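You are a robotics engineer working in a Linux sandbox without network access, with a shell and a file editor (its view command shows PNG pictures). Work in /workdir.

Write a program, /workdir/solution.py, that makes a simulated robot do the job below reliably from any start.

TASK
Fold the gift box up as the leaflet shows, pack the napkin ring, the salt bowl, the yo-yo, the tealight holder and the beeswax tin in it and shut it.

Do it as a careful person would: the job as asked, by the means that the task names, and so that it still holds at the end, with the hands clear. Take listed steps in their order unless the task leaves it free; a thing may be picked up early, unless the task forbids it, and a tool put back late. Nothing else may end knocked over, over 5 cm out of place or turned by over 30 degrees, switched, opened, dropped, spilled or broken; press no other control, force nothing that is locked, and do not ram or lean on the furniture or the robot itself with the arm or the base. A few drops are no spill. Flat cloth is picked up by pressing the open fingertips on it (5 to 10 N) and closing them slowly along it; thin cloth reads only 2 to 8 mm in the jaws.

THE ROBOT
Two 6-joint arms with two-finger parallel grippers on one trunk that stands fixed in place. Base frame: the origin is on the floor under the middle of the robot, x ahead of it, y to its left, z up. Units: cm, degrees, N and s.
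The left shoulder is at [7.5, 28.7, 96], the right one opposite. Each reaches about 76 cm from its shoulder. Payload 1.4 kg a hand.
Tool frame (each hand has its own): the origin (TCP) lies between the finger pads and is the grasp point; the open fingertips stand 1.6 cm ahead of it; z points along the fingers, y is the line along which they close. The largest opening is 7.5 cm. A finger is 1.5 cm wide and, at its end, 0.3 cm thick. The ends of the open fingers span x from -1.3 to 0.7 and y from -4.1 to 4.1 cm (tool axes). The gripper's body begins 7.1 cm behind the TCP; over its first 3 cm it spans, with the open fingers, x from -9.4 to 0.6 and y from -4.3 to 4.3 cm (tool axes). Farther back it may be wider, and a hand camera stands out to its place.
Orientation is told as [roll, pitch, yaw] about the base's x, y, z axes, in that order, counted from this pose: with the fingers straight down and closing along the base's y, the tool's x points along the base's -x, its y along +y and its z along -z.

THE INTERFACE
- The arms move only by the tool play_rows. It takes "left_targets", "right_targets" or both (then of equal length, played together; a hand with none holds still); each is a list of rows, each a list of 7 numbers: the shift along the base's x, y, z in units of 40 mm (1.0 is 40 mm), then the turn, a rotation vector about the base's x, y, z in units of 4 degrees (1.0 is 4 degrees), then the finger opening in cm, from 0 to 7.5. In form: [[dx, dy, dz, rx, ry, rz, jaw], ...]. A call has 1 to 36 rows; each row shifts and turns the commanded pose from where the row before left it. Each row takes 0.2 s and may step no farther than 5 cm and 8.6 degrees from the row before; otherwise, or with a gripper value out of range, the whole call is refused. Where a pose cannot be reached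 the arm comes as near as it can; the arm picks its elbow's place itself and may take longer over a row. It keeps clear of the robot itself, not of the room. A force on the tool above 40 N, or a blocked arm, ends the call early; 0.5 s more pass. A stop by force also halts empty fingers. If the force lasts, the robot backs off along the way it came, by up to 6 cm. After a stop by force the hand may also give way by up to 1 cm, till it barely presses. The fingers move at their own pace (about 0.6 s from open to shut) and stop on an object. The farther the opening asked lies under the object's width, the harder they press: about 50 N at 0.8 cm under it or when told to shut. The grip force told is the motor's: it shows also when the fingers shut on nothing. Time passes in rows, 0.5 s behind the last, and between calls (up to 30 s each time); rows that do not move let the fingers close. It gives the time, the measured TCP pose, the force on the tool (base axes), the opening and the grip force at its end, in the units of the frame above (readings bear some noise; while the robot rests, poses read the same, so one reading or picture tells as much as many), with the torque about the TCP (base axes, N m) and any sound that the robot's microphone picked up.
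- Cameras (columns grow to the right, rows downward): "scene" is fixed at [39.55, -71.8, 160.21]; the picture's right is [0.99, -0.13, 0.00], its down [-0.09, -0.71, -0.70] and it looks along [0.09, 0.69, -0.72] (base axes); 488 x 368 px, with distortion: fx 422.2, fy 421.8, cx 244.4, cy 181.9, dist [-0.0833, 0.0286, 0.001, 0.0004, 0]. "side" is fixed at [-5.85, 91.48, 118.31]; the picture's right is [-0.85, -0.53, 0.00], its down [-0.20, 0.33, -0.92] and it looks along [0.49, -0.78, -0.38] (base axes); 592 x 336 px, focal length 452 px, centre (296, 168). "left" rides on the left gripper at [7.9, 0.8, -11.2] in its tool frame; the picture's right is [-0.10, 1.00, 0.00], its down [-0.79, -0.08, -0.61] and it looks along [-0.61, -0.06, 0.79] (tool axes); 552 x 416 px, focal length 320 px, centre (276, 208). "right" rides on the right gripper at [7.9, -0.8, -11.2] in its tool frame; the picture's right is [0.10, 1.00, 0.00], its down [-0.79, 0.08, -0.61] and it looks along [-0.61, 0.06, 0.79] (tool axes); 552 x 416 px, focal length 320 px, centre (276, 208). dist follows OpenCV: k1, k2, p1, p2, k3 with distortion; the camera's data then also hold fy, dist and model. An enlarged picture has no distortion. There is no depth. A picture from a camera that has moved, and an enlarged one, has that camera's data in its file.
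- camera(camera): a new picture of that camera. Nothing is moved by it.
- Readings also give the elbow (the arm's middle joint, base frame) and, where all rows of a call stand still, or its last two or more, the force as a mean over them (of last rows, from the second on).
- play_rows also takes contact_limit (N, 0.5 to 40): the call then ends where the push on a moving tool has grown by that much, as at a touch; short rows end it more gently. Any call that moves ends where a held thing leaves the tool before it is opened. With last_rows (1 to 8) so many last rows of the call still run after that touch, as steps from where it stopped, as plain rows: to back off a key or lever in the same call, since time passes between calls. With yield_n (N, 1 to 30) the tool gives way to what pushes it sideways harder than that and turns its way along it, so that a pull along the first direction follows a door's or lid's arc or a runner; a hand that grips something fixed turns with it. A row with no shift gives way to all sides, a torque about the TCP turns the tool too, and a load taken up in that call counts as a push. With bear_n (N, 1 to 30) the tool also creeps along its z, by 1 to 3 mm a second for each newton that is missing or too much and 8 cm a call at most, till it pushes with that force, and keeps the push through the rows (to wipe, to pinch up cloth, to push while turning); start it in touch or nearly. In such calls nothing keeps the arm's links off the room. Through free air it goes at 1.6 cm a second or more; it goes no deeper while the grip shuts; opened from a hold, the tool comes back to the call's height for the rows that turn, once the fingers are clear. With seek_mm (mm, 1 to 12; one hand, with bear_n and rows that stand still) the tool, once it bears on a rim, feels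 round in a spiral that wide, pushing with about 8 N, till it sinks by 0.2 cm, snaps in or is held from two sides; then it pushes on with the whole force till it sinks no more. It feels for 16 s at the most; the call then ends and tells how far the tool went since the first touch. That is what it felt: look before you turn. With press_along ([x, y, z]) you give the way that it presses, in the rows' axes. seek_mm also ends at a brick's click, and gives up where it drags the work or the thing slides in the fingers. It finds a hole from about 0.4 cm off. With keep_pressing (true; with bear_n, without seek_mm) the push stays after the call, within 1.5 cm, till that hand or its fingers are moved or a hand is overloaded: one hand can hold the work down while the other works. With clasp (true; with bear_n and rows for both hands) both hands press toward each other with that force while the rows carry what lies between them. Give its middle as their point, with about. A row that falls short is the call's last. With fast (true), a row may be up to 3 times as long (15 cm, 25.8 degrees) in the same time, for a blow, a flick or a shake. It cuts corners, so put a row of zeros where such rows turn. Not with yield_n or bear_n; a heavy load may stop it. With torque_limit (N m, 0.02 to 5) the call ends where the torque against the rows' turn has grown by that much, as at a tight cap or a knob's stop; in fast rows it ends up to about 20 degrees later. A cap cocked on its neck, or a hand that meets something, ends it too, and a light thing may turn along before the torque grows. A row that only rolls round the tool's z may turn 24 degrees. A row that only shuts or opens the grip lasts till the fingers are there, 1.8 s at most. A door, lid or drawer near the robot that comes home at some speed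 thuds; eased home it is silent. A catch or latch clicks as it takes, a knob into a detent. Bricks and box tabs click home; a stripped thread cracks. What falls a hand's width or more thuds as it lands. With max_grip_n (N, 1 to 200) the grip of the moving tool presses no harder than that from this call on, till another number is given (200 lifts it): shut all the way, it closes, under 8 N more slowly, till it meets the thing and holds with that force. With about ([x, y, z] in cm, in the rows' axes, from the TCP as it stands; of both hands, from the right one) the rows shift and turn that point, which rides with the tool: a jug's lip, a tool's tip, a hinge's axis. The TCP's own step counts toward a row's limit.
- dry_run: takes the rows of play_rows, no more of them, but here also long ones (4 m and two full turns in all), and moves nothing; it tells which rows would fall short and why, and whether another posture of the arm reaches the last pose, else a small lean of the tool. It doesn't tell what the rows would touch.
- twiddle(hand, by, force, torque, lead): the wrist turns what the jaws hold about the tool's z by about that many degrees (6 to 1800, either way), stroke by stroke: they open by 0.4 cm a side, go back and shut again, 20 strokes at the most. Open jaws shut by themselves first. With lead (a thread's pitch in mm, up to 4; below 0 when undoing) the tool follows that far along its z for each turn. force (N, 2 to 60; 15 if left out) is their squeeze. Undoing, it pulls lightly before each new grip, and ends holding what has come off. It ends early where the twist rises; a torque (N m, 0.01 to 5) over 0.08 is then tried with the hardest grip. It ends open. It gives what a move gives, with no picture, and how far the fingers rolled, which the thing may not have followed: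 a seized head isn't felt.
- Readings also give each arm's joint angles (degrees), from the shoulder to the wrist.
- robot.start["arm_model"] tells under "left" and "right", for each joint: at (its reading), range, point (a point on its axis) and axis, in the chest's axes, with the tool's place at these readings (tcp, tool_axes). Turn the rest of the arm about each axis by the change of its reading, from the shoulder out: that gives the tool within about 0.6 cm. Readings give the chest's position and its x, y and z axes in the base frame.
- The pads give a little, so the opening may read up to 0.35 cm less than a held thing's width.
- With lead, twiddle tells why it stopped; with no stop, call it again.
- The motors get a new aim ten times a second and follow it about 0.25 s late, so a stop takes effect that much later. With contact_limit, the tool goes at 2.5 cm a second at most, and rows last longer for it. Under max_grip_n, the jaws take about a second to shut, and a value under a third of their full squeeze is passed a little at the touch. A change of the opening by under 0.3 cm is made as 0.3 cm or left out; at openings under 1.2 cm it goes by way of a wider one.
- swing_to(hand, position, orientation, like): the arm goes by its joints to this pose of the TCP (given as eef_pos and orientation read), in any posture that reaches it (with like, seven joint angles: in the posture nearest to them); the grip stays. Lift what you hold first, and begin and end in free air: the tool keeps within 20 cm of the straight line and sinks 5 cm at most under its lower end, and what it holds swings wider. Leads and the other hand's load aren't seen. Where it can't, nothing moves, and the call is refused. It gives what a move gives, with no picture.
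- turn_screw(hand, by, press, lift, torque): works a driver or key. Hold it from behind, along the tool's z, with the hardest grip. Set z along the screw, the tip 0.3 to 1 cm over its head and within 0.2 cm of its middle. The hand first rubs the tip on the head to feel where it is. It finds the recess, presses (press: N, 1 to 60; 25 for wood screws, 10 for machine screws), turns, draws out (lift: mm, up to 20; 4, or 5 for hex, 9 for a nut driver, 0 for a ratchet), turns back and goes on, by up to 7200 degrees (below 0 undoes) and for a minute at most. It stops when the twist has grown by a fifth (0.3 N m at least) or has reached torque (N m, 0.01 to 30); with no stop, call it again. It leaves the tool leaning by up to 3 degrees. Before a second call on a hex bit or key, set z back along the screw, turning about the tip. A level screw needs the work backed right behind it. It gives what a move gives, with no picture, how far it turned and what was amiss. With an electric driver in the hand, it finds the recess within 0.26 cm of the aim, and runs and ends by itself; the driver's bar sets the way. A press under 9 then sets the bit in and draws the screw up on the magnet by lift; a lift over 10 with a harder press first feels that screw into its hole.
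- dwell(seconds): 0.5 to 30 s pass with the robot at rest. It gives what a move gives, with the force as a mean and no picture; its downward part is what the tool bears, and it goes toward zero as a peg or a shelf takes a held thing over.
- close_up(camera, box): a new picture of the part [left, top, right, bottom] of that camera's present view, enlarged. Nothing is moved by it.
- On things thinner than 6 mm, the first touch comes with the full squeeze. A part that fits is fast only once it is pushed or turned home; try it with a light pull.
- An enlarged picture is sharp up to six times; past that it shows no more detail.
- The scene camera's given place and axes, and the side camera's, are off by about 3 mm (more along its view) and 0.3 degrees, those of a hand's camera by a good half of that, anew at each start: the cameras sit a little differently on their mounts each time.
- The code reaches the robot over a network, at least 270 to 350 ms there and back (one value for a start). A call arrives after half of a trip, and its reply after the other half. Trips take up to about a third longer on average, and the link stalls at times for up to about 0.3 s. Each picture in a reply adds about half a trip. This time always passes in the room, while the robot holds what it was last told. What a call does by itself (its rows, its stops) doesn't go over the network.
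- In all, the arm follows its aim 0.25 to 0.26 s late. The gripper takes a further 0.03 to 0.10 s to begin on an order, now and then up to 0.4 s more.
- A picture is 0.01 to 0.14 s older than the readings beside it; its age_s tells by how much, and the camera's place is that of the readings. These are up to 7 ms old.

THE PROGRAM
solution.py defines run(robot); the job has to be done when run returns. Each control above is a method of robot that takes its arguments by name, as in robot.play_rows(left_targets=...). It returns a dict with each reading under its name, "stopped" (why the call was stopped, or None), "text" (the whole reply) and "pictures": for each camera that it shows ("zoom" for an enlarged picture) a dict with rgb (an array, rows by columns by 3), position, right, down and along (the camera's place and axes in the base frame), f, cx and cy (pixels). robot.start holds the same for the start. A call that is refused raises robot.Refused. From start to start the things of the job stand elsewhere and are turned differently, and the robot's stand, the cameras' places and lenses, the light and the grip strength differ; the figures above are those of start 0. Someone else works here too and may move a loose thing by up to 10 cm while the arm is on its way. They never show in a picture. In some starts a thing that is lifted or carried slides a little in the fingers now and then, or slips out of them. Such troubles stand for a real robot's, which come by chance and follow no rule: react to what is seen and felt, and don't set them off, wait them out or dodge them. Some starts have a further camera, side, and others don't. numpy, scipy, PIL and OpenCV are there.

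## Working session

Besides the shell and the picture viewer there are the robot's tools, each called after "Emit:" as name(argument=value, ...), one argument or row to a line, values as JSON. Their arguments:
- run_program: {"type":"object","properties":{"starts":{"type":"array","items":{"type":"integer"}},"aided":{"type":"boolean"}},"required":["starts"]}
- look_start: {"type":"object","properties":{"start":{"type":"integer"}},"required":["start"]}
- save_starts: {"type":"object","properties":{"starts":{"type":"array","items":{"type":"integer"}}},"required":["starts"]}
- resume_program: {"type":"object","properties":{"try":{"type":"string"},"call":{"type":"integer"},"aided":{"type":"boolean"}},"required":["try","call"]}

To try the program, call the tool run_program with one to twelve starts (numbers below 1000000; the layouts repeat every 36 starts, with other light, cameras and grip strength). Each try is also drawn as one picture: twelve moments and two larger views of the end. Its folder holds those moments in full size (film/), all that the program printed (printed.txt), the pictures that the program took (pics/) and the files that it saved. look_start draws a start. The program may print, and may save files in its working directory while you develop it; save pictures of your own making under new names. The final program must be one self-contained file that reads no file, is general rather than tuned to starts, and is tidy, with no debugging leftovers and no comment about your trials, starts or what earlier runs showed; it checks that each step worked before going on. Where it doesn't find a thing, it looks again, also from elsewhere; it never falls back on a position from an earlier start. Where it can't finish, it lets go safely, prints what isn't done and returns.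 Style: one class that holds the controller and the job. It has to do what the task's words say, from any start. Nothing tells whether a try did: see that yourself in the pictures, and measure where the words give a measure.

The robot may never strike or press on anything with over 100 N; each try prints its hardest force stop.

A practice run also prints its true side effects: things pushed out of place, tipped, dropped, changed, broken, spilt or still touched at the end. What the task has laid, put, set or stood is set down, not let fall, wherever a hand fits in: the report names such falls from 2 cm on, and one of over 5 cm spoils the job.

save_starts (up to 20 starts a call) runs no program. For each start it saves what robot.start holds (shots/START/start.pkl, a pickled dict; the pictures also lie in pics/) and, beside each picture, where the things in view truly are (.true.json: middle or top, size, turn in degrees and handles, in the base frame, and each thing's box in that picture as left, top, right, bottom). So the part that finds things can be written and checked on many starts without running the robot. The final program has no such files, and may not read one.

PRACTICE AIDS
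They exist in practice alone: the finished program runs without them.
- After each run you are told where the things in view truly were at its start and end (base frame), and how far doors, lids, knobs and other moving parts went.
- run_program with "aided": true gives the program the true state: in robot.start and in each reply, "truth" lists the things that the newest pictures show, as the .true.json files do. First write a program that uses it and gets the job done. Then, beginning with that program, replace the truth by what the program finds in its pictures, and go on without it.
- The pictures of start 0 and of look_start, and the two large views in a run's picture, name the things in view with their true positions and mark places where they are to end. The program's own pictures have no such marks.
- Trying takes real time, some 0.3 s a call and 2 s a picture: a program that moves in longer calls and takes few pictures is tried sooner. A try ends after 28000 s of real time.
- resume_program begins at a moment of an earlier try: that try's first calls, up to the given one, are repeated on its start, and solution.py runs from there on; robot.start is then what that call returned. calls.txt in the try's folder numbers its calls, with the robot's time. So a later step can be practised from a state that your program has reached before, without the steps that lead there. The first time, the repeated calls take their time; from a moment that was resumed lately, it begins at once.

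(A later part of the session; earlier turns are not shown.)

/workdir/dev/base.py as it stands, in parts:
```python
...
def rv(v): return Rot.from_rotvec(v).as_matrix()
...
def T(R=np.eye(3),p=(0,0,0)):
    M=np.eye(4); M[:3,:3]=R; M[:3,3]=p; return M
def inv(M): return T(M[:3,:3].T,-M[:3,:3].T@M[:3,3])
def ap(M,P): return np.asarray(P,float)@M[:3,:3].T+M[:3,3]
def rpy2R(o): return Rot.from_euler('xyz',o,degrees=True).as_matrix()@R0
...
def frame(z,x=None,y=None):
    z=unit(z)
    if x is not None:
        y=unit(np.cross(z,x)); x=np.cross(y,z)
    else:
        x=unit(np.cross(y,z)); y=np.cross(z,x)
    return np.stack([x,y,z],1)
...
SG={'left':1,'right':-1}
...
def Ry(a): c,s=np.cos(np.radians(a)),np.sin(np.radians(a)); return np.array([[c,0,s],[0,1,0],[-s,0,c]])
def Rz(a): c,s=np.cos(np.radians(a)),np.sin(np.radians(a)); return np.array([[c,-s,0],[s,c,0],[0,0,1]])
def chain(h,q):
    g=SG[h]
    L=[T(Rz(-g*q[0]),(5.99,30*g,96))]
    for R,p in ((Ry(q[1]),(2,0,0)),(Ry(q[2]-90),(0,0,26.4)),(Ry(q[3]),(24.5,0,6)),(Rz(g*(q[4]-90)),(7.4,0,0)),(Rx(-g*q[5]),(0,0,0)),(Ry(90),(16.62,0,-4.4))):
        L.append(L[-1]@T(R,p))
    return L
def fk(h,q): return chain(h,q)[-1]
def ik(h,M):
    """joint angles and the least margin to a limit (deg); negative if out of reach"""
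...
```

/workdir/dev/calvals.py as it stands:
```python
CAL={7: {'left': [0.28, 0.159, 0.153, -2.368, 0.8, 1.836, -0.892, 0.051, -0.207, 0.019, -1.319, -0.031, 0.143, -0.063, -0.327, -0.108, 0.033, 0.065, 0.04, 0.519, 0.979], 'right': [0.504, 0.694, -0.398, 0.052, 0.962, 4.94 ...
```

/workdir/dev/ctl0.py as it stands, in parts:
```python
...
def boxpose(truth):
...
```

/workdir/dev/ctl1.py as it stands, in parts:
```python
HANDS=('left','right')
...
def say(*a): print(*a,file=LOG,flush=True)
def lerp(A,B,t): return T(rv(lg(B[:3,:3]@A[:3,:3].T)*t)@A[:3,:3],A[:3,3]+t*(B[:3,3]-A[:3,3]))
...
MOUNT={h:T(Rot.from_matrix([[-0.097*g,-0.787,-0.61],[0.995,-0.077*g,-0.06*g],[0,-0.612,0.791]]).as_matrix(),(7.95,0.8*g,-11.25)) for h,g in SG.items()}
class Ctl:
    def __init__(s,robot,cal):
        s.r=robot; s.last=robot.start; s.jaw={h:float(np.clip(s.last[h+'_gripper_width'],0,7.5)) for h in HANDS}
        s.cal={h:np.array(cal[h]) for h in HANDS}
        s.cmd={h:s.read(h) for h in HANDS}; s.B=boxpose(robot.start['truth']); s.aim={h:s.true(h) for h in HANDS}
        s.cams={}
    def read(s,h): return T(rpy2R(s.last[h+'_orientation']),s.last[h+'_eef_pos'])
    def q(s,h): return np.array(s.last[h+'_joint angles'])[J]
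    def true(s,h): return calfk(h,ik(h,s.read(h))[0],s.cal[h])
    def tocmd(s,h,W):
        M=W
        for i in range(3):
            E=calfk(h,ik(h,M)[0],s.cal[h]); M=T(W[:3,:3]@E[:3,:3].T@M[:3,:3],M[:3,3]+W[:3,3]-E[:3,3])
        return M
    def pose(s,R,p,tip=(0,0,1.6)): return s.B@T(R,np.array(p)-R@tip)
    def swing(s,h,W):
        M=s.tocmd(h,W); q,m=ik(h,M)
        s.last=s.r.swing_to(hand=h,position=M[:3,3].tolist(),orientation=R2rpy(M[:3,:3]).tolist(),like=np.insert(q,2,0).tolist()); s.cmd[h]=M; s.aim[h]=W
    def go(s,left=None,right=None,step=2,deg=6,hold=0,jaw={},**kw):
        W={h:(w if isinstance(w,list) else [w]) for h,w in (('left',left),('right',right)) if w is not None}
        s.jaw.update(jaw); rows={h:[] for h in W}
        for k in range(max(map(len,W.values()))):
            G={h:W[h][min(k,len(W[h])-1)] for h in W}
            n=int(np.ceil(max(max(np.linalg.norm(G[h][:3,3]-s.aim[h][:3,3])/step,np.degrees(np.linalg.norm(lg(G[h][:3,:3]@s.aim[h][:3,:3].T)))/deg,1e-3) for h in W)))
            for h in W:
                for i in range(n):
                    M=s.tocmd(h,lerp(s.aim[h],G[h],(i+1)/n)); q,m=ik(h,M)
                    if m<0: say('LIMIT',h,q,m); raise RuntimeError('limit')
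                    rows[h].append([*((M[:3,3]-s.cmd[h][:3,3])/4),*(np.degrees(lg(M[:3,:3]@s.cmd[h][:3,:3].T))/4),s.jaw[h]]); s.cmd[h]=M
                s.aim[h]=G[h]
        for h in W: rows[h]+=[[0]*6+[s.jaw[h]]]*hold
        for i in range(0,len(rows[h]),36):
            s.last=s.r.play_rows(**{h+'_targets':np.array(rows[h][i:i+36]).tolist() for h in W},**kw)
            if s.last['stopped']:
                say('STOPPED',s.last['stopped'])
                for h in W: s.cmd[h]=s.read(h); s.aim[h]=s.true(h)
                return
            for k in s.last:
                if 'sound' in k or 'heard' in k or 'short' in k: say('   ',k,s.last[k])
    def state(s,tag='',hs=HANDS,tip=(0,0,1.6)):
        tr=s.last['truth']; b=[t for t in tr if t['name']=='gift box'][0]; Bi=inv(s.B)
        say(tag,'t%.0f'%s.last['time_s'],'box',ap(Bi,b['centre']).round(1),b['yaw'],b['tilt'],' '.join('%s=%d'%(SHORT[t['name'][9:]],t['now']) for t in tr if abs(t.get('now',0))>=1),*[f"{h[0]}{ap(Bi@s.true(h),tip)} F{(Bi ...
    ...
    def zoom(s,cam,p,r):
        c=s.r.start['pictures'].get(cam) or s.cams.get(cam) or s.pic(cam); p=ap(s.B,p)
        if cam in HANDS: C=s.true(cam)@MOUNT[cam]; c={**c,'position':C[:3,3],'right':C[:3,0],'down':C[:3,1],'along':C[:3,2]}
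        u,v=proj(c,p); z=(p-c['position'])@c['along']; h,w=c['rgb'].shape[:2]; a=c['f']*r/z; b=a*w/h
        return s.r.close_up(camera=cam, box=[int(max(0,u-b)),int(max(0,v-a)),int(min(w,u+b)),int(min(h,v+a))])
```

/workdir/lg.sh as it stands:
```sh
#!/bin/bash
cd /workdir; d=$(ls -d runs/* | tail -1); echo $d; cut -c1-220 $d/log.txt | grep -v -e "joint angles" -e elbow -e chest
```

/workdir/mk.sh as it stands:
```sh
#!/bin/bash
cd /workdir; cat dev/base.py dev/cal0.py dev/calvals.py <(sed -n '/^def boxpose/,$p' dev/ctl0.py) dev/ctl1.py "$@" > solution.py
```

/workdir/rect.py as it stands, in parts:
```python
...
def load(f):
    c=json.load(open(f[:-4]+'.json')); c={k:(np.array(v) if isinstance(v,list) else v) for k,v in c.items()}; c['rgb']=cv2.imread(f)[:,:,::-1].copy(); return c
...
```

View /workdir/pics/m.png

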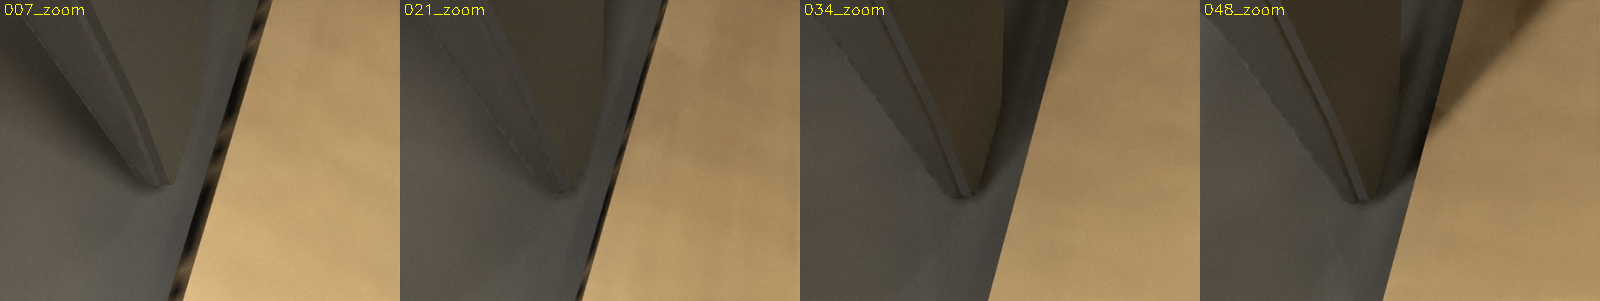

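```bash
cd /workdir && cat >> dev/base.py <<'E'
def jac(h,q,tip=(0,0,0)):
    L=chain(h,q); g=SG[h]; p=ap(L[-1],tip)
    A=np.array([M[:3,:3]@a for M,a in zip(L,[(0,0,-g),(0,1,0),(0,1,0),(0,1,0),(0,0,g),(-g,0,0)])])
    return np.vstack([np.cross(A,[p-M[:3,3] for M in L[:6]]).T,A.T])
E
cat > dev/a6.py <<'E'
exec(open('/workdir/dev/base.py').read())
for run in ('006_start7','006_start1'):
  L=pickle.load(open(f'/workdir/runs/{run}/log.pkl','rb'))
  if isinstance(L,(tuple,dict)): print(type(L),len(L)); L=L['log'] if isinstance(L,dict) else L[-1]
  for h in SG:
    D=[];Tq=[]
    for e in L:
        if e['h']!=h: continue
        st=e['st']; q=ik(h,T(rpy2R(st[h+'_orientation']),st[h+'_eef_pos']))[0]; qc=ik(h,e['cmd'][h])[0]
        D.append(qc-q); Tq.append(-jac(h,q).T@np.r_[np.array(st[h+'_contact_force'])/100,st[h+'_ft_torque']])
    D=np.array(D);Tq=np.array(Tq)
    print(run,h,'mean d',D.mean(0),'sd',D.std(0),'max',abs(D).max(0)); print('  k Nm/rad',np.array([np.polyfit(D[:,j],Tq[:,j],1)[0]*57.3 for j in range(6)]),'corr',np.array([np.corrcoef(D[:,j],Tq[:,j])[0,1] for j in range(6)]),'tq sd',Tq.std(0))
E
python3 dev/a6.py
```

```text
<class 'tuple'> 2
006_start7 left mean d [ 0.02  0.05 -0.    0.09  0.05  0.02] sd [0.22 0.32 0.28 0.27 0.27 0.33] max [0.55 0.68 0.51 0.53 0.6  0.79]
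  k Nm/rad [ 9.61 -7.81 20.32  2.89 -1.03  2.19] corr [ 0.22 -0.27  0.51  0.1  -0.06  0.36] tq sd [0.16 0.16 0.2  0.13 0.09 0.03]
006_start7 right mean d [-0.08 -0.03 -0.06  0.01 -0.05 -0.02] sd [0.12 0.41 0.52 0.37 0.23 0.19] max [0.44 0.88 1.21 0.86 0.51 0.34]
  k Nm/rad [73.92 -5.81  9.33 -8.93  2.4   4.87] corr [ 0.53 -0.14  0.15 -0.12  0.11  0.27] tq sd [0.29 0.29 0.55 0.48 0.09 0.06]
<class 'tuple'> 2
006_start1 left mean d [-0.1  -0.02 -0.02  0.04 -0.1  -0.09] sd [0.16 0.33 0.26 0.27 0.25 0.19] max [0.44 0.49 0.46 0.74 0.46 0.42]
  k Nm/rad [-18.44 -11.34  41.13  -8.14   5.85  -3.66] corr [-0.32 -0.37  0.55 -0.19  0.22 -0.29] tq sd [0.16 0.18 0.33 0.2  0.11 0.04]
006_start1 right mean d [ 0.05  0.03 -0.07  0.05  0.07  0.09] sd [0.16 0.4  0.37 0.42 0.27 0.26] max [0.35 0.84 0.78 0.79 0.48 0.46]
  k Nm/rad [ 26.75 -16.07  39.44 -11.98   0.16  -0.13] corr [ 0.25 -0.38  0.67 -0.42  0.01 -0.01] tq sd [0.29 0.29 0.38 0.21 0.08 0.04]
```

```bash
cd /workdir && cat > dev/e10.py <<'E'
def run(robot):
    s=Ctl(robot,CAL[7]); L=[]; rng=np.random.default_rng(1)
    for Rl,Rr in ((frame((0,0,-1),x=(-1,0,0)),Ry(-40)@frame((0,0,-1),x=(0,-1,0))),(frame((0,-0.7,-1),x=(-1,0,0)),frame((0,0.5,-1),x=(-1,0,0)))):
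        s.swing('left',s.pose(Rl,(5,15,6))); s.swing('right',s.pose(Rr,(-5,-10,6)))
        tp=(0,3.75,1.6)
        s.go(left=s.pose(Rl,(5,15,1.5),tp),right=s.pose(Rr,(-5,-10,4),tp))
        tl=tp if Rl[2,1]<0 else (0,-3.75,1.6); tr=tp if Rr[2,1]<0 else (0,-3.75,1.6)
        for i in range(14):
            k=i>0
            s.go(left=s.pose(rv(k*rng.normal(0,0.02,3))@Rl,np.array((5,15,-3))+k*rng.uniform(-1.2,1.2,3),tl),right=s.pose(rv(k*rng.normal(0,0.02,3))@Rr,np.array((-5,-10,-2.5))+k*rng.uniform(-1,1,3),tr),step=0.5,hold=4)
            L.append(dict(st={k:v for k,v in s.last.items() if k not in('pictures','truth')},cmd=dict(s.cmd)))
        s.go(left=s.pose(Rl,(5,15,8)),right=s.pose(Rr,(-5,-10,8)))
    say(s.last['text']); say(L[-1]['st']['text'])
    pickle.dump(L,open('log.pkl','wb'))
E
./mk.sh dev/e10.py && python3 mock.py 7
cat > dev/a6.py <<'E'
exec(open('/workdir/dev/base.py').read())
import glob
L=pickle.load(open(sorted(glob.glob('/workdir/runs/*'))[-1]+'/log.pkl','rb'))
for h in SG:
    D=[];Tq=[]
    for e in L:
        st=e['st']; q=ik(h,T(rpy2R(st[h+'_orientation']),st[h+'_eef_pos']))[0]; qc=ik(h,e['cmd'][h])[0]
        D.append(qc-q); Tq.append(-jac(h,q).T@np.r_[np.array(st[h+'_contact_force'])/100,st[h+'_ft_torque']])
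    D=np.array(D);Tq=np.array(Tq)
    k=(D*Tq).sum(0)/(D*D).sum(0)
    print(h,'mean d',D.mean(0),'sd',D.std(0)); print('  k Nm/rad',k*57.3,np.array([np.polyfit(D[:,j],Tq[:,j],1)[0]*57.3 for j in range(6)]),'corr',np.array([np.corrcoef(D[:,j],Tq[:,j])[0,1] for j in range(6)]),'res',(Tq-k*D).std(0))
E
```

```text
mock ok 36 calls
```

Emit:
run_program(
  starts=[7],
  aided=true,
)

```text
start 7: the program ran to its end; ended at 88 s after 36 calls; force stops 0; side effects: none; picture: runs/021_start7/film.png
truly, at the start (base frame, cm): gift box middle [42.7, 7.7, 74.1], turned 23.0 degrees; napkin ring middle [27.1, -15.5, 75.2], turned 51.0 degrees; gift box inside top [42.7, 7.9, 74.3], turned 23.0 degrees; salt bowl middle [35.4, -21.7, 75.2], turned -157.0 degrees; yo-yo middle [56.1, -23.1, 75.2], turned 11.0 degrees; tealight holder middle [25.9, -23.5, 75.2], turned -94.0 degrees; beeswax tin middle [42.2, -41.3, 75.0], turned 75.0 degrees; gift box left side middle [32.1, 3.1, 74.1], turned to 0.0 degrees (shut 90.0, open 0.0); gift box left front ear middle [37.0, -8.1, 74.1], turned to -0.0 degrees (shut 90.0, open 0.0); gift box left back ear middle [27.3, 14.2, 74.1], turned to 0.0 degrees (shut 90.0, open 0.0); gift box front wall middle [47.6, -3.4, 74.1], turned to -0.0 degrees (shut 90.0, open 0.0); gift box back wall middle [37.9, 18.8, 74.1], turned to -0.0 degrees (shut 90.0, open 0.0); gift box wall top middle [48.7, -6.0, 74.1], turned to -0.0 degrees (shut 90.0, open 0.0); gift box inner wall middle [49.8, -8.5, 74.1], turned to 0.0 degrees (shut 90.0, open 0.0); gift box left lid wing middle [23.5, 25.6, 74.1], turned to 0.0 degrees (shut 90.0, open 0.0); gift box right side middle [53.4, 12.3, 74.1], turned to 0.0 degrees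 (shut 90.0, open 0.0)
truly, at the end (base frame, cm): gift box middle [43.8, 9.9, 74.2], turned 27.0 degrees; napkin ring middle [27.1, -15.5, 75.2], turned 51.0 degrees; gift box inside top [43.7, 10.0, 74.3], turned 27.0 degrees; salt bowl middle [35.4, -21.7, 75.2], turned -157.0 degrees; yo-yo middle [56.1, -23.1, 75.2], turned 11.0 degrees; tealight holder middle [25.9, -23.5, 75.2], turned -94.0 degrees; beeswax tin middle [42.2, -41.3, 75.0], turned 75.0 degrees; gift box left front ear middle [39.1, -6.3, 74.2], turned to 0.0 degrees (shut 90.0, open 0.0); gift box back wall middle [38.2, 20.6, 74.1], turned to -0.0 degrees (shut 90.0, open 0.0); gift box right back ear middle [48.6, 25.9, 74.2], turned to 0.0 degrees (shut 90.0, open 0.0); gift box front wall middle [49.4, -0.9, 74.1], turned to -0.0 degrees (shut 90.0, open 0.0); gift box wall top middle [50.6, -3.4, 74.2], turned to 0.2 degrees (shut 90.0, open 0.0); gift box inner wall middle [51.9, -5.8, 74.2], turned to 0.2 degrees (shut 90.0, open 0.0); gift box lid middle [32.9, 31.0, 74.1], turned to 0.0 degrees (shut 90.0, open 0.0); gift box left side middle [33.5, 4.5, 74.2], turned to 0.0 degrees (shut 90.0, open 0.0); gift box right lid wing middle [42.2, 36.1, 74.2], turned to 0.1 degrees (shut 90.0, open 0.0)
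truly, parts that move: gift box left side turns from 90 (shut) to 0 (open) degrees: 0 at the start, 0 to 0 on the way, 0 at the end; gift box left front ear turns from 90 (shut) to 0 (open) degrees: -0 at the start, -0 to -0 on the way, 0 at the end; gift box left back ear turns from 90 (shut) to 0 (open) degrees: 0 at the start, 0 to 0 on the way, 0 at the end; gift box front wall turns from 90 (shut) to 0 (open) degrees: -0 at the start, -0 to -0 on the way, -0 at the end; gift box back wall turns from 90 (shut) to 0 (open) degrees: -0 at the start, -0 to -0 on the way, -0 at the end; gift box wall top turns from 90 (shut) to 0 (open) degrees: -0 at the start, -0.1 to 0.2 on the way, 0.2 at the end; gift box inner wall turns from 90 (shut) to 0 (open) degrees: 0 at the start, 0 to 0.2 on the way, 0.2 at the end; gift box left lid wing turns from 90 (shut) to 0 (open) degrees: 0 at the start, 0 to 0 on the way, 0 at the end
```

```bash
cd /workdir && ./lg.sh | tail -14; python3 dev/a6.py
```

```text
left_contact_force: [-4.2, 9.2, 20.6]
left_mean force: [-3.72, 9.36, 20.31]
left_ft_torque: [0.76, 0.3, 0.04]
left_gripper_width: 7.45
left_gripper_force: 0.0
right_eef_pos: [42.58, -1.54, 77.4]
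right_orientation: [25.8, -2.3, 24.7]
right_contact_force: [-0.1, -6.7, 12.9]
right_mean force: [-1.12, -6.55, 12.37]
right_ft_torque: [-0.48, -0.18, -0.05]
right_gripper_width: 7.51
right_gripper_force: 0.0
left joints allow a turn about the tool's z of: [150.0, -90.0]
right joints allow a turn about the tool's z of: [110.0, -120.0]
left mean d [ 0.31  4.42  1.64 -4.13  5.31 -2.22] sd [1.69 0.96 0.67 2.75 1.38 0.78]
  k Nm/rad [75.91 78.11 77.6  12.38 10.43  9.07] [76.93 69.84 66.9  11.81 11.02  6.79] corr [0.99 0.93 0.84 0.95 0.83 0.82] res [0.32 0.48 0.51 0.18 0.18 0.07]
right mean d [ 0.66  2.69  1.13 -0.43 -1.88  0.33] sd [1.11 0.87 0.61 3.71 1.41 0.62]
  k Nm/rad [73.69 74.34 67.28 10.35  9.52  7.83] [73.77 70.43 49.2  10.31  9.88  8.08] corr [0.98 0.83 0.83 0.97 0.86 0.84] res [0.26 0.72 0.4  0.18 0.14 0.06]
```

```bash
cd /workdir
python3 - <<'E'
p='/workdir/dev/ctl1.py'; t=open(p).read()
t=t.replace("        s.cams={}\n","        s.cams={}; s.F={h:np.zeros(3) for h in HANDS}; s.tip={h:np.array((0,0,1.6)) for h in HANDS}\n")
t=t.replace("def tocmd(s,h,W):","def tocmd(s,h,W,F=None):")
t=t.replace("""M[:3,3]+W[:3,3]-E[:3,3])
        return M""","""M[:3,3]+W[:3,3]-E[:3,3])
        if F is not None and np.any(F):
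            q=ik(h,M)[0]; M=fk(h,q+np.degrees(jac(h,q,s.tip[h])[:3].T@F/100/KJ))
        return M""")
t=t.replace("class Ctl:","KJ=np.array([80,80,80,10,10,10.])\nclass Ctl:")
t=t.replace("hold=0,jaw={},**kw):","hold=0,jaw={},push={},n0=1,**kw):")
t=t.replace("/deg,1e-3) for h in W)))","/deg,n0) for h in W)))")
t=t.replace("""            for h in W:
                for i in range(n):
                    M=s.tocmd(h,lerp(s.aim[h],G[h],(i+1)/n)); q,m=ik(h,M)""","""            F={h:s.B[:3,:3]@push[h] if h in push else s.F[h] for h in W}
            n=max(n,*[int(np.ceil(np.linalg.norm(F[h]-s.F[h])/3.5)) for h in W])
            for h in W:
                for i in range(n):
                    M=s.tocmd(h,lerp(s.aim[h],G[h],(i+1)/n),s.F[h]+(F[h]-s.F[h])*(i+1)/n); q,m=ik(h,M)""")
t=t.replace("                s.aim[h]=G[h]\n","                s.aim[h]=G[h]; s.F[h]=F[h]\n")
t=t.replace("s.aim[h]=s.true(h)\n                return","s.aim[h]=s.true(h); s.F[h]=np.zeros(3)\n                return")
open(p,'w').write(t)
E
cat > dev/e9.py <<'E'
def run(robot):
    s=Ctl(robot,CAL[7])
    Rh=frame((0,0,-1),x=(-1,0,0))
    def RP(lean): return Ry(-lean)@frame((0,0,-1),x=(0,-1,0))   # tool y = -box x : finger +y is outer/lower
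    tip=s.tip['right']=(0,3.85,1.55)
    P=lambda lean,x,z,y=-1: s.pose(RP(lean),(x,y,z),tip)
    def ang(): return [t['now'] for t in s.last['truth'] if t['name']=='gift box left side'][0]
    st=lambda t: s.state(t,('right',),tip)
    s.swing('left',s.pose(Rh,(5,0,8))); s.swing('right',P(40,-16,8))
    s.go(left=s.pose(Rh,(5,0,1.5))); s.go(left=s.pose(Rh,(5,0,0.3)),push={'left':(0,0,-18)})
    for lean in (45,30,15):
        s.B=boxpose(s.last['truth'])
        s.go(right=P(lean,-14.6,1.5),hold=1)
        s.go(right=P(lean,-14.6,0),step=0.5,push={'right':(0,0,-3)}); st('down %d'%lean)
        for f in (4,8,12):
            s.go(right=P(lean,-14,0),push={'right':(f,0,-3)}); st(' push %d'%f)
            if ang()>2: break
        s.zoom('right',(-14.3,-1,0),1.5)
        if ang()>2: break
        for z in (0,0.5,1,1.5):
            s.go(right=P(lean,-14,z),push={'right':(8,0,0)}); st('  lift %.1f'%z)
        if ang()>15: break
        s.go(right=P(lean,-16,2),step=1,push={'right':(0,0,0)})
    else: return
    s.go(right=P(lean,-13,0.3),step=1,push={'right':(0,0,0)}); st('in')
    s.B=boxpose(s.last['truth'])
    for a in (45,70,90,105,120,140):
        a0=ang(); r=3.5
        arc=lambda a: P(min(45,max(110-a,25)),-9.15-r*np.cos(np.radians(a))-0.2*np.sin(np.radians(a)),r*np.sin(np.radians(a))+0.1)
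        s.go(right=[arc(b) for b in np.linspace(max(a0-15,10),a,5)],step=0.7,hold=2); st('bend %d'%a)
        s.go(right=[arc(b) for b in np.linspace(a,max(a-65,10),3)],step=0.7,hold=2); st('   free')
    s.last=robot.dwell(seconds=30); st('later')
E
./mk.sh dev/e9.py && python3 mock.py 7
```

```text
mock ok 37 calls
```

Emit:
run_program(
  starts=[7],
  aided=true,
)

```text
start 7: the program ran to its end; ended at 47 s after 37 calls; force stops 1, the hardest at 40 N; side effects: none; picture: runs/022_start7/film.png
truly, at the start (base frame, cm): gift box middle [42.7, 7.7, 74.1], turned 23.0 degrees; napkin ring middle [27.1, -15.5, 75.2], turned 51.0 degrees; gift box inside top [42.7, 7.9, 74.3], turned 23.0 degrees; salt bowl middle [35.4, -21.7, 75.2], turned -157.0 degrees; yo-yo middle [56.1, -23.1, 75.2], turned 11.0 degrees; tealight holder middle [25.9, -23.5, 75.2], turned -94.0 degrees; beeswax tin middle [42.2, -41.3, 75.0], turned 75.0 degrees; gift box left side middle [32.1, 3.1, 74.1], turned to 0.0 degrees (shut 90.0, open 0.0); gift box left front ear middle [37.0, -8.1, 74.1], turned to -0.0 degrees (shut 90.0, open 0.0); gift box left back ear middle [27.3, 14.2, 74.1], turned to 0.0 degrees (shut 90.0, open 0.0); gift box front wall middle [47.6, -3.4, 74.1], turned to -0.0 degrees (shut 90.0, open 0.0); gift box back wall middle [37.9, 18.8, 74.1], turned to -0.0 degrees (shut 90.0, open 0.0); gift box wall top middle [48.7, -6.0, 74.1], turned to -0.0 degrees (shut 90.0, open 0.0); gift box inner wall middle [49.8, -8.5, 74.1], turned to 0.0 degrees (shut 90.0, open 0.0); gift box left lid wing middle [23.5, 25.6, 74.1], turned to 0.0 degrees (shut 90.0, open 0.0); gift box right side middle [53.4, 12.3, 74.1], turned to 0.0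 degrees (shut 90.0, open 0.0)
truly, at the end (base frame, cm): gift box middle [44.9, 8.7, 74.1], turned 25.0 degrees; napkin ring middle [27.1, -15.5, 75.2], turned 51.0 degrees; gift box inside top [44.9, 8.9, 74.3], turned 25.0 degrees; salt bowl middle [35.4, -21.7, 75.2], turned -157.0 degrees; yo-yo middle [56.1, -23.1, 75.2], turned 11.0 degrees; tealight holder middle [25.9, -23.5, 75.2], turned -94.0 degrees; beeswax tin middle [42.2, -41.3, 75.0], turned 75.0 degrees; gift box left side middle [34.4, 3.9, 74.2], turned to 0.2 degrees (shut 90.0, open 0.0); gift box right side middle [55.5, 13.5, 74.2], turned to 0.2 degrees (shut 90.0, open 0.0); gift box left front ear middle [39.5, -7.3, 74.2], turned to 0.2 degrees (shut 90.0, open 0.0); gift box back wall middle [39.9, 19.7, 74.2], turned to 0.0 degrees (shut 90.0, open 0.0); gift box front wall middle [50.0, -2.3, 74.2], turned to 0.1 degrees (shut 90.0, open 0.0); gift box left back ear middle [29.4, 14.8, 74.2], turned to 0.0 degrees (shut 90.0, open 0.0); gift box right back ear middle [50.5, 24.5, 74.2], turned to 0.1 degrees (shut 90.0, open 0.0); gift box right front ear middle [60.6, 2.4, 74.2], turned to 0.2 degrees (shut 90.0, open 0.0); gift box wall top middle [51.2, -4.9, 74.2], turned to -0.0 degrees (shut 90.0, open 0.0)
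truly, parts that move: gift box left side turns from 90 (shut) to 0 (open) degrees: 0 at the start, 0 to 0.2 on the way, 0.2 at the end; gift box left front ear turns from 90 (shut) to 0 (open) degrees: -0 at the start, -0 to 0.2 on the way, 0.2 at the end; gift box left back ear turns from 90 (shut) to 0 (open) degrees: 0 at the start, 0 to 0 on the way, 0 at the end; gift box front wall turns from 90 (shut) to 0 (open) degrees: -0 at the start, -0 to 0.1 on the way, 0.1 at the end; gift box back wall turns from 90 (shut) to 0 (open) degrees: -0 at the start, -0 to -0 on the way, 0 at the end; gift box wall top turns from 90 (shut) to 0 (open) degrees: -0 at the start, -0 to -0 on the way, -0 at the end; gift box inner wall turns from 90 (shut) to 0 (open) degrees: 0 at the start, 0 to 0 on the way, 0 at the end; gift box left lid wing turns from 90 (shut) to 0 (open) degrees: 0 at the start, 0 to 0 on the way, 0 at the end
```

```bash
cd /workdir && ./lg.sh
```

```text
runs/022_start7
down 45 t10 box [ 0.  -0.   0.1] 23.0 0  r[-15.08  -1.2    0.12] F[-2.8  1.   5.3]
 push 4 t11 box [ 0.  -0.   0.1] 23.0 0  r[-13.89  -0.97   0.43] F[-2.9 -0.1  1.1]
 push 8 t12 box [ 0.  -0.   0.1] 23.0 0  r[-13.78  -1.04   0.46] F[-9.  -1.3  3. ]
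 push 12 t14 box [ 0.  -0.   0.1] 23.0 0  r[-9.47  0.67  3.38] F[ 0.9  0.1 -0.5]
  lift 0.0 t16 box [ 0.  -0.   0.1] 23.0 0  r[-10.14   0.28   2.9 ] F[1.4 0.9 0.3]
  lift 0.5 t17 box [ 0.  -0.   0.1] 23.0 0  r[-10.16   0.25   3.3 ] F[-0.5 -0.7 -1.6]
  lift 1.0 t18 box [ 0.  -0.   0.1] 23.0 0  r[-10.12   0.12   3.88] F[ 2.1  1.  -1.5]
  lift 1.5 t19 box [ 0.  -0.   0.1] 23.0 0  r[-10.21   0.22   4.36] F[-0.  -0.8 -0.6]
down 30 t23 box [-0.  -0.   0.1] 23.0 0  r[-15.22  -1.09   0.08] F[-3.3 -1.2  6.4]
 push 4 t25 box [-0.  -0.   0.1] 23.0 0  r[-12.67  -0.57   0.43] F[-1.2 -1.5  0.6]
 push 8 t26 box [-0.  -0.   0.1] 23.0 0  r[-10.14   0.22   1.72] F[ 0.1 -0.2 -0.3]
 push 12 t27 box [-0.  -0.   0.1] 23.0 0  r[-7.84  0.74  3.19] F[-3.6 -0.5 -0.7]
  lift 0.0 t29 box [-0.  -0.   0.1] 23.0 0  r[-8.77  0.44  2.84] F[0.6 0.7 0.1]
  lift 0.5 t30 box [-0.  -0.   0.1] 23.0 0  r[-8.9   0.33  3.32] F[-0.8  0.8 -0.6]
  lift 1.0 t31 box [-0.  -0.   0.1] 23.0 0  r[-9.01  0.36  3.69] F[ 0.8 -1.1 -0.7]
  lift 1.5 t32 box [-0.  -0.   0.1] 23.0 0  r[-9.04  0.24  4.23] F[ 0.3  0.4 -1.2]
down 15 t36 box [-0.  -0.   0.1] 23.0 0  r[-14.98  -1.1    0.04] F[-1.1 -0.7  6.1]
 push 4 t38 box [ 0.1 -0.   0.1] 23.0 0  r[-14.02  -0.98   0.08] F[-4.6 -0.6  3.5]
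 push 8 t39 box [ 0.1 -0.   0.1] 23.0 0  r[-13.86  -1.02   0.11] F[-10.   -1.6   3.4]
STOPPED stopped in row 2 (left hand): the force on the tool passed its limit at 40 N (the readings are from after the stop); the commanded pose is now the measured one
 push 12 t40 box [2.3 0.1 0.1] 25.0 0  r[-13.18  -1.07   0.21] F[ 0.7  0.9 -1.3]
  lift 0.0 t42 box [2.3 0.1 0.1] 25.0 0  r[-9.12 -0.01  1.23] F[-4.2 -2.7 -1.8]
  lift 0.5 t44 box [2.3 0.1 0.1] 25.0 0  r[-9.13 -0.11  1.32] F[-1.8  0.3 -3.9]
  lift 1.0 t44 box [2.3 0.1 0.1] 25.0 0  r[-9.25 -0.18  1.44] F[-1.2 -0.2 -4.2]
  lift 1.5 t46 box [2.3 0.1 0.1] 25.0 0  r[-9.54 -0.34  1.75] F[-0.7  0.5 -2.6]
```

```bash
cd /workdir && cat > dev/e11.py <<'E'
def run(robot):
    s=Ctl(robot,CAL[7])
    Rl=frame((0,0,-1),x=(0,1,0))  # tool y = +box x
    PL=lambda roll,xi,z,w: s.pose(Ry(roll)@Rl,(xi,8,z),(0,w/2,1.75))
    def RP(lean): return Rz(25)@Ry(-lean)@frame((0,0,-1),x=(0,-1,0))   # tool y = -box x : finger +y is outer/lower
    tip=s.tip['right']=(0,0.85,1.55); s.tip['left']=(0,3.5,1.75)
    P=lambda lean,x,z,y=-8: s.pose(RP(lean),(x,y,z),tip)
    def ang(): return [t['now'] for t in s.last['truth'] if t['name']=='gift box left side'][0]
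    st=lambda t: s.state(t,('right',),tip)
    s.swing('left',PL(0,-7.1,8,7.5)); s.swing('right',P(45,-16,8))
    s.go(left=PL(-3,-7.1,1.5,7.5),right=P(45,-15.5,1.5),jaw={'right':1.5},hold=1)
    s.go(left=PL(-3,-7.1,0.3,7.5),right=P(45,-15.3,0.1),step=0.5,push={'left':(0,0,-10)}); st('down')
    s.go(left=PL(-3,-7.1,0.3,6.7),jaw={'left':0},hold=3,max_grip_n=6); st('closed')
    s.go(left=PL(4,-7.1,0.3,6.7)); st('rolled')
    s.go(right=P(45,-12.5,0.1),step=0.7); st('in')
    s.go(left=PL(4,-6.8,0.3,7.5),jaw={'left':7.5}); st('open')
    Rh=frame((0,0,-1),x=(-1,0,0))
    s.go(left=PL(4,-6.8,5,7.5),push={'left':(0,0,0)}); s.tip['left']=(0,0,1.75); s.go(left=s.pose(Rh,(5,0,4))); st('moved')
    s.go(left=s.pose(Rh,(5,0,1.5))); s.go(left=s.pose(Rh,(5,0,0.3)),push={'left':(0,0,-12)})
    if ang()<5: return
    s.B=boxpose(s.last['truth'])
    for a in (45,70,90,105,120,140):
        a0=ang(); r=3.5
        arc=lambda a: P(min(45,max(110-a,25)),-9.15-r*np.cos(np.radians(a))-0.2*np.sin(np.radians(a)),r*np.sin(np.radians(a))+0.1,-6)
        s.go(right=[arc(b) for b in np.linspace(max(a0-15,10),a,5)],step=0.7,hold=2); st('bend %d'%a)
        s.go(right=[arc(b) for b in np.linspace(a,max(a-75,5),3)],step=0.7,hold=2); st('   free')
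    s.last=robot.dwell(seconds=30); st('later')
E
./mk.sh dev/e11.py && python3 mock.py 7
```

```text
mock ok 12 calls
```

Emit:
run_program(
  starts=[7],
  aided=true,
)

```text
start 7: the program ran to its end; ended at 22 s after 12 calls; force stops 1, the hardest at 50 N; side effects: gift box is still touched; picture: runs/023_start7/film.png
truly, at the start (base frame, cm): gift box middle [42.7, 7.7, 74.1], turned 23.0 degrees; napkin ring middle [27.1, -15.5, 75.2], turned 51.0 degrees; gift box inside top [42.7, 7.9, 74.3], turned 23.0 degrees; salt bowl middle [35.4, -21.7, 75.2], turned -157.0 degrees; yo-yo middle [56.1, -23.1, 75.2], turned 11.0 degrees; tealight holder middle [25.9, -23.5, 75.2], turned -94.0 degrees; beeswax tin middle [42.2, -41.3, 75.0], turned 75.0 degrees; gift box left side middle [32.1, 3.1, 74.1], turned to 0.0 degrees (shut 90.0, open 0.0); gift box left front ear middle [37.0, -8.1, 74.1], turned to -0.0 degrees (shut 90.0, open 0.0); gift box left back ear middle [27.3, 14.2, 74.1], turned to 0.0 degrees (shut 90.0, open 0.0); gift box front wall middle [47.6, -3.4, 74.1], turned to -0.0 degrees (shut 90.0, open 0.0); gift box back wall middle [37.9, 18.8, 74.1], turned to -0.0 degrees (shut 90.0, open 0.0); gift box wall top middle [48.7, -6.0, 74.1], turned to -0.0 degrees (shut 90.0, open 0.0); gift box inner wall middle [49.8, -8.5, 74.1], turned to 0.0 degrees (shut 90.0, open 0.0); gift box left lid wing middle [23.5, 25.6, 74.1], turned to 0.0 degrees (shut 90.0, open 0.0); gift box right side middle [53.4, 12.3, 74.1], turned to 0.0 degrees (shut 90.0, open 0.0)
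truly, at the end (base frame, cm): gift box middle [42.9, 7.8, 74.1], turned 23.0 degrees; napkin ring middle [27.1, -15.5, 75.2], turned 51.0 degrees; gift box inside top [42.8, 7.9, 74.3], turned 23.0 degrees; salt bowl middle [35.4, -21.7, 75.2], turned -157.0 degrees; yo-yo middle [56.1, -23.1, 75.2], turned 11.0 degrees; tealight holder middle [25.9, -23.5, 75.2], turned -94.0 degrees; beeswax tin middle [42.2, -41.3, 75.0], turned 75.0 degrees; gift box left front ear middle [37.1, -8.1, 74.2], turned to 0.0 degrees (shut 90.0, open 0.0); gift box right side middle [53.5, 12.4, 74.2], turned to 0.0 degrees (shut 90.0, open 0.0); gift box left side middle [32.2, 3.2, 74.2], turned to 0.0 degrees (shut 90.0, open 0.0); gift box back wall middle [38.1, 18.9, 74.1], turned to 0.0 degrees (shut 90.0, open 0.0); gift box right back ear middle [48.8, 23.4, 74.2], turned to 0.0 degrees (shut 90.0, open 0.0); gift box front wall middle [47.7, -3.4, 74.2], turned to 0.0 degrees (shut 90.0, open 0.0); gift box right front ear middle [58.4, 1.1, 74.2], turned to 0.0 degrees (shut 90.0, open 0.0); gift box wall top middle [48.8, -5.9, 74.2], turned to -0.0 degrees (shut 90.0, open 0.0); gift box inner wall middle [49.9, -8.5, 74.2], turned to -0.0 degrees (shut 90.0, open 0.0)
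truly, parts that move: gift box left side turns from 90 (shut) to 0 (open) degrees: 0 at the start, -0.1 to 8.5 on the way, 0 at the end; gift box left front ear turns from 90 (shut) to 0 (open) degrees: -0 at the start, -0 to -0 on the way, 0 at the end; gift box left back ear turns from 90 (shut) to 0 (open) degrees: 0 at the start, 0 to 0 on the way, 0 at the end; gift box front wall turns from 90 (shut) to 0 (open) degrees: -0 at the start, -0 to -0 on the way, 0 at the end; gift box back wall turns from 90 (shut) to 0 (open) degrees: -0 at the start, -0 to -0 on the way, 0 at the end; gift box wall top turns from 90 (shut) to 0 (open) degrees: -0 at the start, -0 to -0 on the way, -0 at the end; gift box inner wall turns from 90 (shut) to 0 (open) degrees: 0 at the start, 0 to 0 on the way, -0 at the end; gift box left lid wing turns from 90 (shut) to 0 (open) degrees: 0 at the start, 0 to 0 on the way, 0 at the end
```

```bash
cd /workdir && ./lg.sh
```

```text
runs/023_start7
down t6 box [-0.   0.   0.1] 23.0 0  r[-15.36  -8.01   0.3 ] F[-4.5 -0.8  4.9]
closed t8 box [-0.1 -0.1  0.1] 23.0 0  r[-15.36  -8.01   0.3 ] F[-2.5 -0.1  2.7]
rolled t9 box [-0.1 -0.1  0.1] 23.0 0 LS=8 r[-15.36  -8.01   0.3 ] F[-2.6  0.8  3.8]
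STOPPED stopped in row 5 (right hand): the force on the tool passed its limit at 50 N (the readings are from after the stop); the commanded pose is now the measured one
in t11 box [-0.   0.   0.2] 23.0 0  r[-14.94  -7.96   0.42] F[-0.3  0.7 -0.2]
open t13 box [0.2 0.  0.1] 23.0 0  r[-14.94  -7.97   0.4 ] F[-0.9  0.7  0.5]
moved t18 box [0.2 0.  0.2] 23.0 0  r[-14.93  -7.99   0.4 ] F[-0.6 -0.5  0.4]
```

View /workdir/runs/023_start7/film.png

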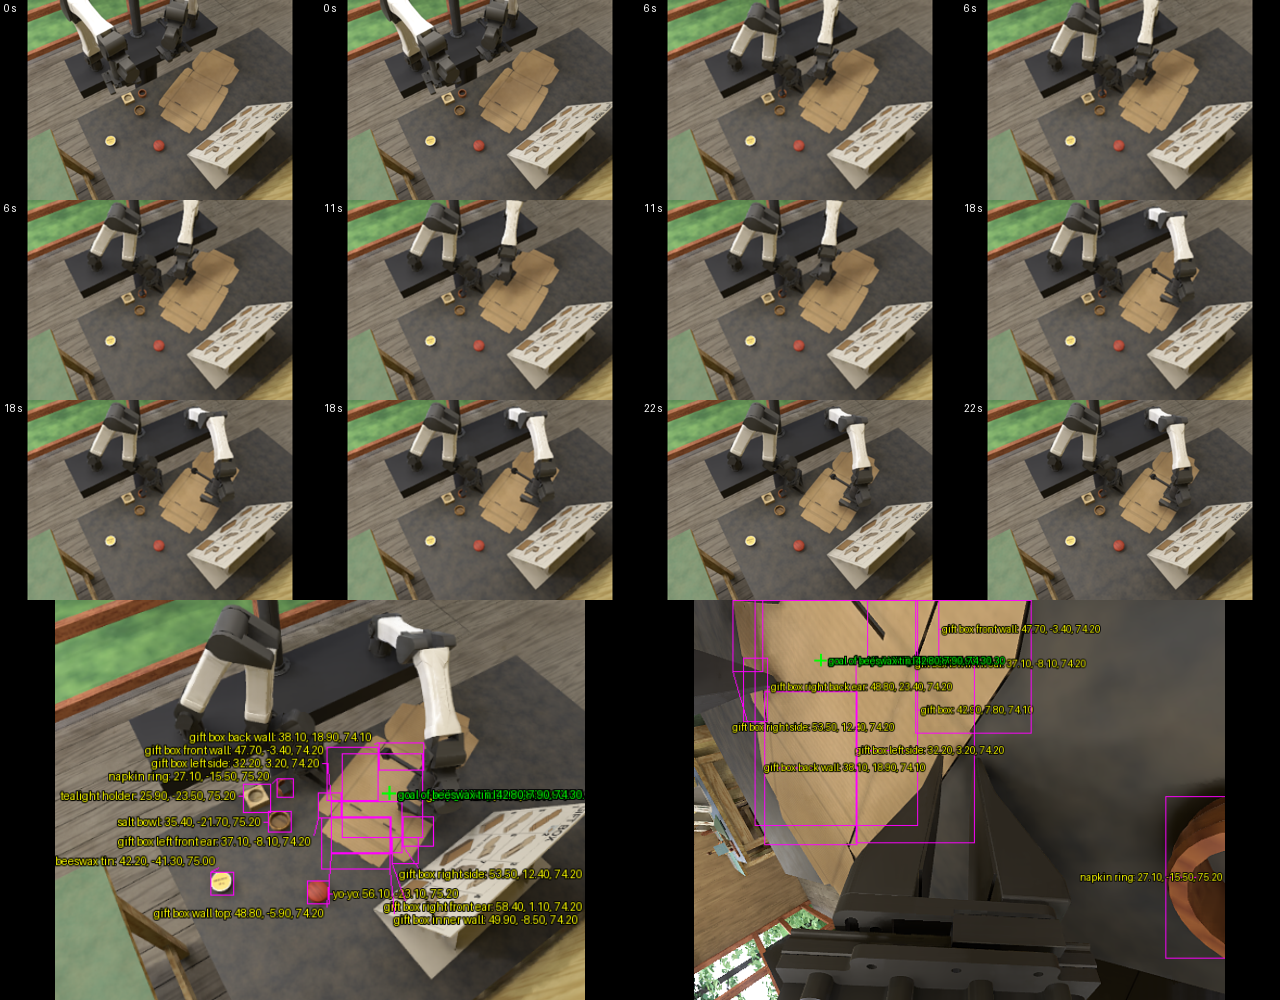

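```bash
cd /workdir && cat > dev/e12.py <<'E'
def run(robot):
    s=Ctl(robot,CAL[7])
    R={h:frame((0,-g*0.47,-1),x=(0,g,0)) for h,g in SG.items()}
    inner=lambda h,w: (0.4,SG[h]*w/2,1.6)
    P=lambda h,roll,xi,z,w: s.pose(Ry(roll)@R[h],(xi,7.5*SG[h],z),inner(h,w))
    for h in HANDS: s.tip[h]=inner(h,6)
    def ang(): return [t['now'] for t in s.last['truth'] if t['name']=='gift box left side'][0]
    def st(t):
        o=[]
        for h in HANDS:
            w=s.last[h+'_gripper_width']; M=inv(s.B)@s.true(h)
            o+=['|',h[0],'w',w,s.last[h+'_gripper_force'],'roll %.0f'%np.degrees(np.arcsin(-SG[h]*M[2,1])),ap(M,inner(h,w)).round(1)]
        b=s.last['truth'][0]; say(t,'ang',ang(),ap(inv(s.B),b['centre']).round(1),b['tilt'],*o)
    both=lambda *a: {h:P(h,*a) for h in HANDS}
    for h in HANDS: s.swing(h,P(h,0,-7.1,8,7.5))
    s.go(**both(-3,-7.1,1.5,7.5),hold=1)
    s.go(**both(-4,-7.1,0.3,7.5),step=0.5,push={h:(0,0,-10) for h in HANDS}); st('down')
    s.go(left=P('left',-4,-7.1,0.3,6.7),jaw={'left':0},hold=3,max_grip_n=6); st('closed')
    s.go(left=P('left',4,-7.1,0.3,6.7)); st('rolled')
    s.go(right=P('right',-3,-7.1,0.3,6.7),jaw={'right':0},hold=3,max_grip_n=8); st('closed')
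    s.go(left=P('left',0,-7.1,0.3,7.5),jaw={'left':7.5}); st('open')
    for r,w in ((5,6.7),(10,6.6),(15,6.5),(20,6.4),(25,6.2),(30,6),(30,5)):
        s.go(right=P('right',r,-7.1,0.3,w)); st('roll')
    s.go(right=P('right',10,-7.1,0.3,7.5),jaw={'right':7.5},hold=2); st('free')
    if ang()<15: return
    s.B=boxpose(s.last['truth'])
    s.go(right=P('right',0,-7.1,1.5,7.5),push={'right':(0,0,0)})
    s.go(left=P('left',0,-7.1,8,7.5),push={'left':(0,0,0)}); s.go(left=P('left',0,5,8,7.5)); s.go(left=P('left',0,5,1.5,7.5)); s.tip['left']=(0.4,0,1.6); s.go(left=P('left',0,5,0.3,7.5),push={'left':(0,0,-14)})
    for a in (60,90,105,120,140):
        arc=lambda a: s.pose(Ry(-20)@R['right'],(-9.15-4*np.cos(np.radians(a))-0.15,-3,4*np.sin(np.radians(a))),inner('right',-7.5))
        s.go(right=[arc(b) for b in np.linspace(max(ang()-25,20),a,5)],step=0.7,hold=2); st('bend %d'%a); s.state('     ',('right',),inner('right',-7.5))
        s.go(right=[arc(b) for b in np.linspace(a,max(a-65,20),3)],step=0.7,hold=2); st('   free')
    s.last=robot.dwell(seconds=30); st('later')
E
./mk.sh dev/e12.py && python3 mock.py 7
```

```text
roll ang 0.0 [-0.   0.   0.1] 0 | l w 7.5 0.1 roll 4 [-9.1 10.7 -1.7] | r w 0.0 0.0 roll 29 [-9.4 -8.4 -1.7]
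LIMIT right [ 33.93  80.02  35.94  88.37  60.52 -84.92] -0.3725867349311329
    try: runpy.run_path('/workdir/solution.py')['run'](m); print('mock ok',m.n,'calls')
         ~~~~~~~~~~~~~~~~~~~~~~~~~~~~~~~~~~~~~~~~~~~~~^^^
  File "/workdir/solution.py", line 171, in run
    s.go(right=P('right',r,-7.1,0.3,w)); st('roll')
    ~~~~^^^^^^^^^^^^^^^^^^^^^^^^^^^^^^^
  File "/workdir/solution.py", line 127, in go
    if m<0: say('LIMIT',h,q,m); raise RuntimeError('limit')
                                ^^^^^^^^^^^^^^^^^^^^^^^^^^^
RuntimeError: limit
```

Emit:
run_program(
  starts=[7],
  aided=true,
)

```text
start 7: the program crashed; ended at 23 s after 14 calls; force stops 0; side effects: gift box is still touched; picture: runs/024_start7/film.png
truly, at the start (base frame, cm): gift box middle [42.7, 7.7, 74.1], turned 23.0 degrees; napkin ring middle [27.1, -15.5, 75.2], turned 51.0 degrees; gift box inside top [42.7, 7.9, 74.3], turned 23.0 degrees; salt bowl middle [35.4, -21.7, 75.2], turned -157.0 degrees; yo-yo middle [56.1, -23.1, 75.2], turned 11.0 degrees; tealight holder middle [25.9, -23.5, 75.2], turned -94.0 degrees; beeswax tin middle [42.2, -41.3, 75.0], turned 75.0 degrees; gift box left side middle [32.1, 3.1, 74.1], turned to 0.0 degrees (shut 90.0, open 0.0); gift box left front ear middle [37.0, -8.1, 74.1], turned to -0.0 degrees (shut 90.0, open 0.0); gift box left back ear middle [27.3, 14.2, 74.1], turned to 0.0 degrees (shut 90.0, open 0.0); gift box front wall middle [47.6, -3.4, 74.1], turned to -0.0 degrees (shut 90.0, open 0.0); gift box back wall middle [37.9, 18.8, 74.1], turned to -0.0 degrees (shut 90.0, open 0.0); gift box wall top middle [48.7, -6.0, 74.1], turned to -0.0 degrees (shut 90.0, open 0.0); gift box inner wall middle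 [49.8, -8.5, 74.1], turned to 0.0 degrees (shut 90.0, open 0.0); gift box left lid wing middle [23.5, 25.6, 74.1], turned to 0.0 degrees (shut 90.0, open 0.0); gift box right side middle [53.4, 12.3, 74.1], turned to 0.0 degrees (shut 90.0, open 0.0)
truly, at the end (base frame, cm): gift box middle [42.5, 7.6, 74.1], turned 24.0 degrees; napkin ring middle [27.1, -15.5, 75.2], turned 51.0 degrees; gift box inside top [42.4, 7.7, 74.3], turned 24.0 degrees; salt bowl middle [35.4, -21.7, 75.2], turned -157.0 degrees; yo-yo middle [56.1, -23.1, 75.2], turned 11.0 degrees; tealight holder middle [25.9, -23.5, 75.2], turned -94.0 degrees; beeswax tin middle [42.2, -41.3, 75.0], turned 75.0 degrees; gift box left back ear middle [27.0, 14.0, 74.2], turned to 0.0 degrees (shut 90.0, open 0.0); gift box left front ear middle [36.7, -8.3, 74.2], turned to 0.0 degrees (shut 90.0, open 0.0); gift box left side middle [31.8, 2.9, 74.2], turned to 0.2 degrees (shut 90.0, open 0.0); gift box front wall middle [47.3, -3.6, 74.2], turned to 0.0 degrees (shut 90.0, open 0.0); gift box wall top middle [48.4, -6.1, 74.2], turned to -0.0 degrees (shut 90.0, open 0.0); gift box inner wall middle [49.5, -8.6, 74.2], turned to -0.0 degrees (shut 90.0, open 0.0); gift box back wall middle [37.6, 18.7, 74.1], turned to 0.0 degrees (shut 90.0, open 0.0); gift box left lid wing middle [23.1, 25.4, 74.2], turned to 0.0 degrees (shut 90.0, open 0.0); gift box lid middle [33.0, 29.3, 74.2], turned to -0.0 degrees (shut 90.0, open 0.0)
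truly, parts that move: gift box left side turns from 90 (shut) to 0 (open) degrees: 0 at the start, 0 to 0.5 on the way, 0.2 at the end; gift box left front ear turns from 90 (shut) to 0 (open) degrees: -0 at the start, -0 to -0 on the way, 0 at the end; gift box left back ear turns from 90 (shut) to 0 (open) degrees: 0 at the start, 0 to 0 on the way, 0 at the end; gift box front wall turns from 90 (shut) to 0 (open) degrees: -0 at the start, -0 to -0 on the way, 0 at the end; gift box back wall turns from 90 (shut) to 0 (open) degrees: -0 at the start, -0 to -0 on the way, 0 at the end; gift box wall top turns from 90 (shut) to 0 (open) degrees: -0 at the start, -0 to -0 on the way, -0 at the end; gift box inner wall turns from 90 (shut) to 0 (open) degrees: 0 at the start, 0 to 0 on the way, -0 at the end; gift box left lid wing turns from 90 (shut) to 0 (open) degrees: 0 at the start, 0 to 0 on the way, 0 at the end
Traceback (most recent call last):
  File "solution.py", line 171, in run
    s.go(right=P('right',r,-7.1,0.3,w)); st('roll')
    ~~~~^^^^^^^^^^^^^^^^^^^^^^^^^^^^^^^
  File "solution.py", line 127, in go
    if m<0: say('LIMIT',h,q,m); raise RuntimeError('limit')
                                ^^^^^^^^^^^^^^^^^^^^^^^^^^^
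RuntimeError: limit
```

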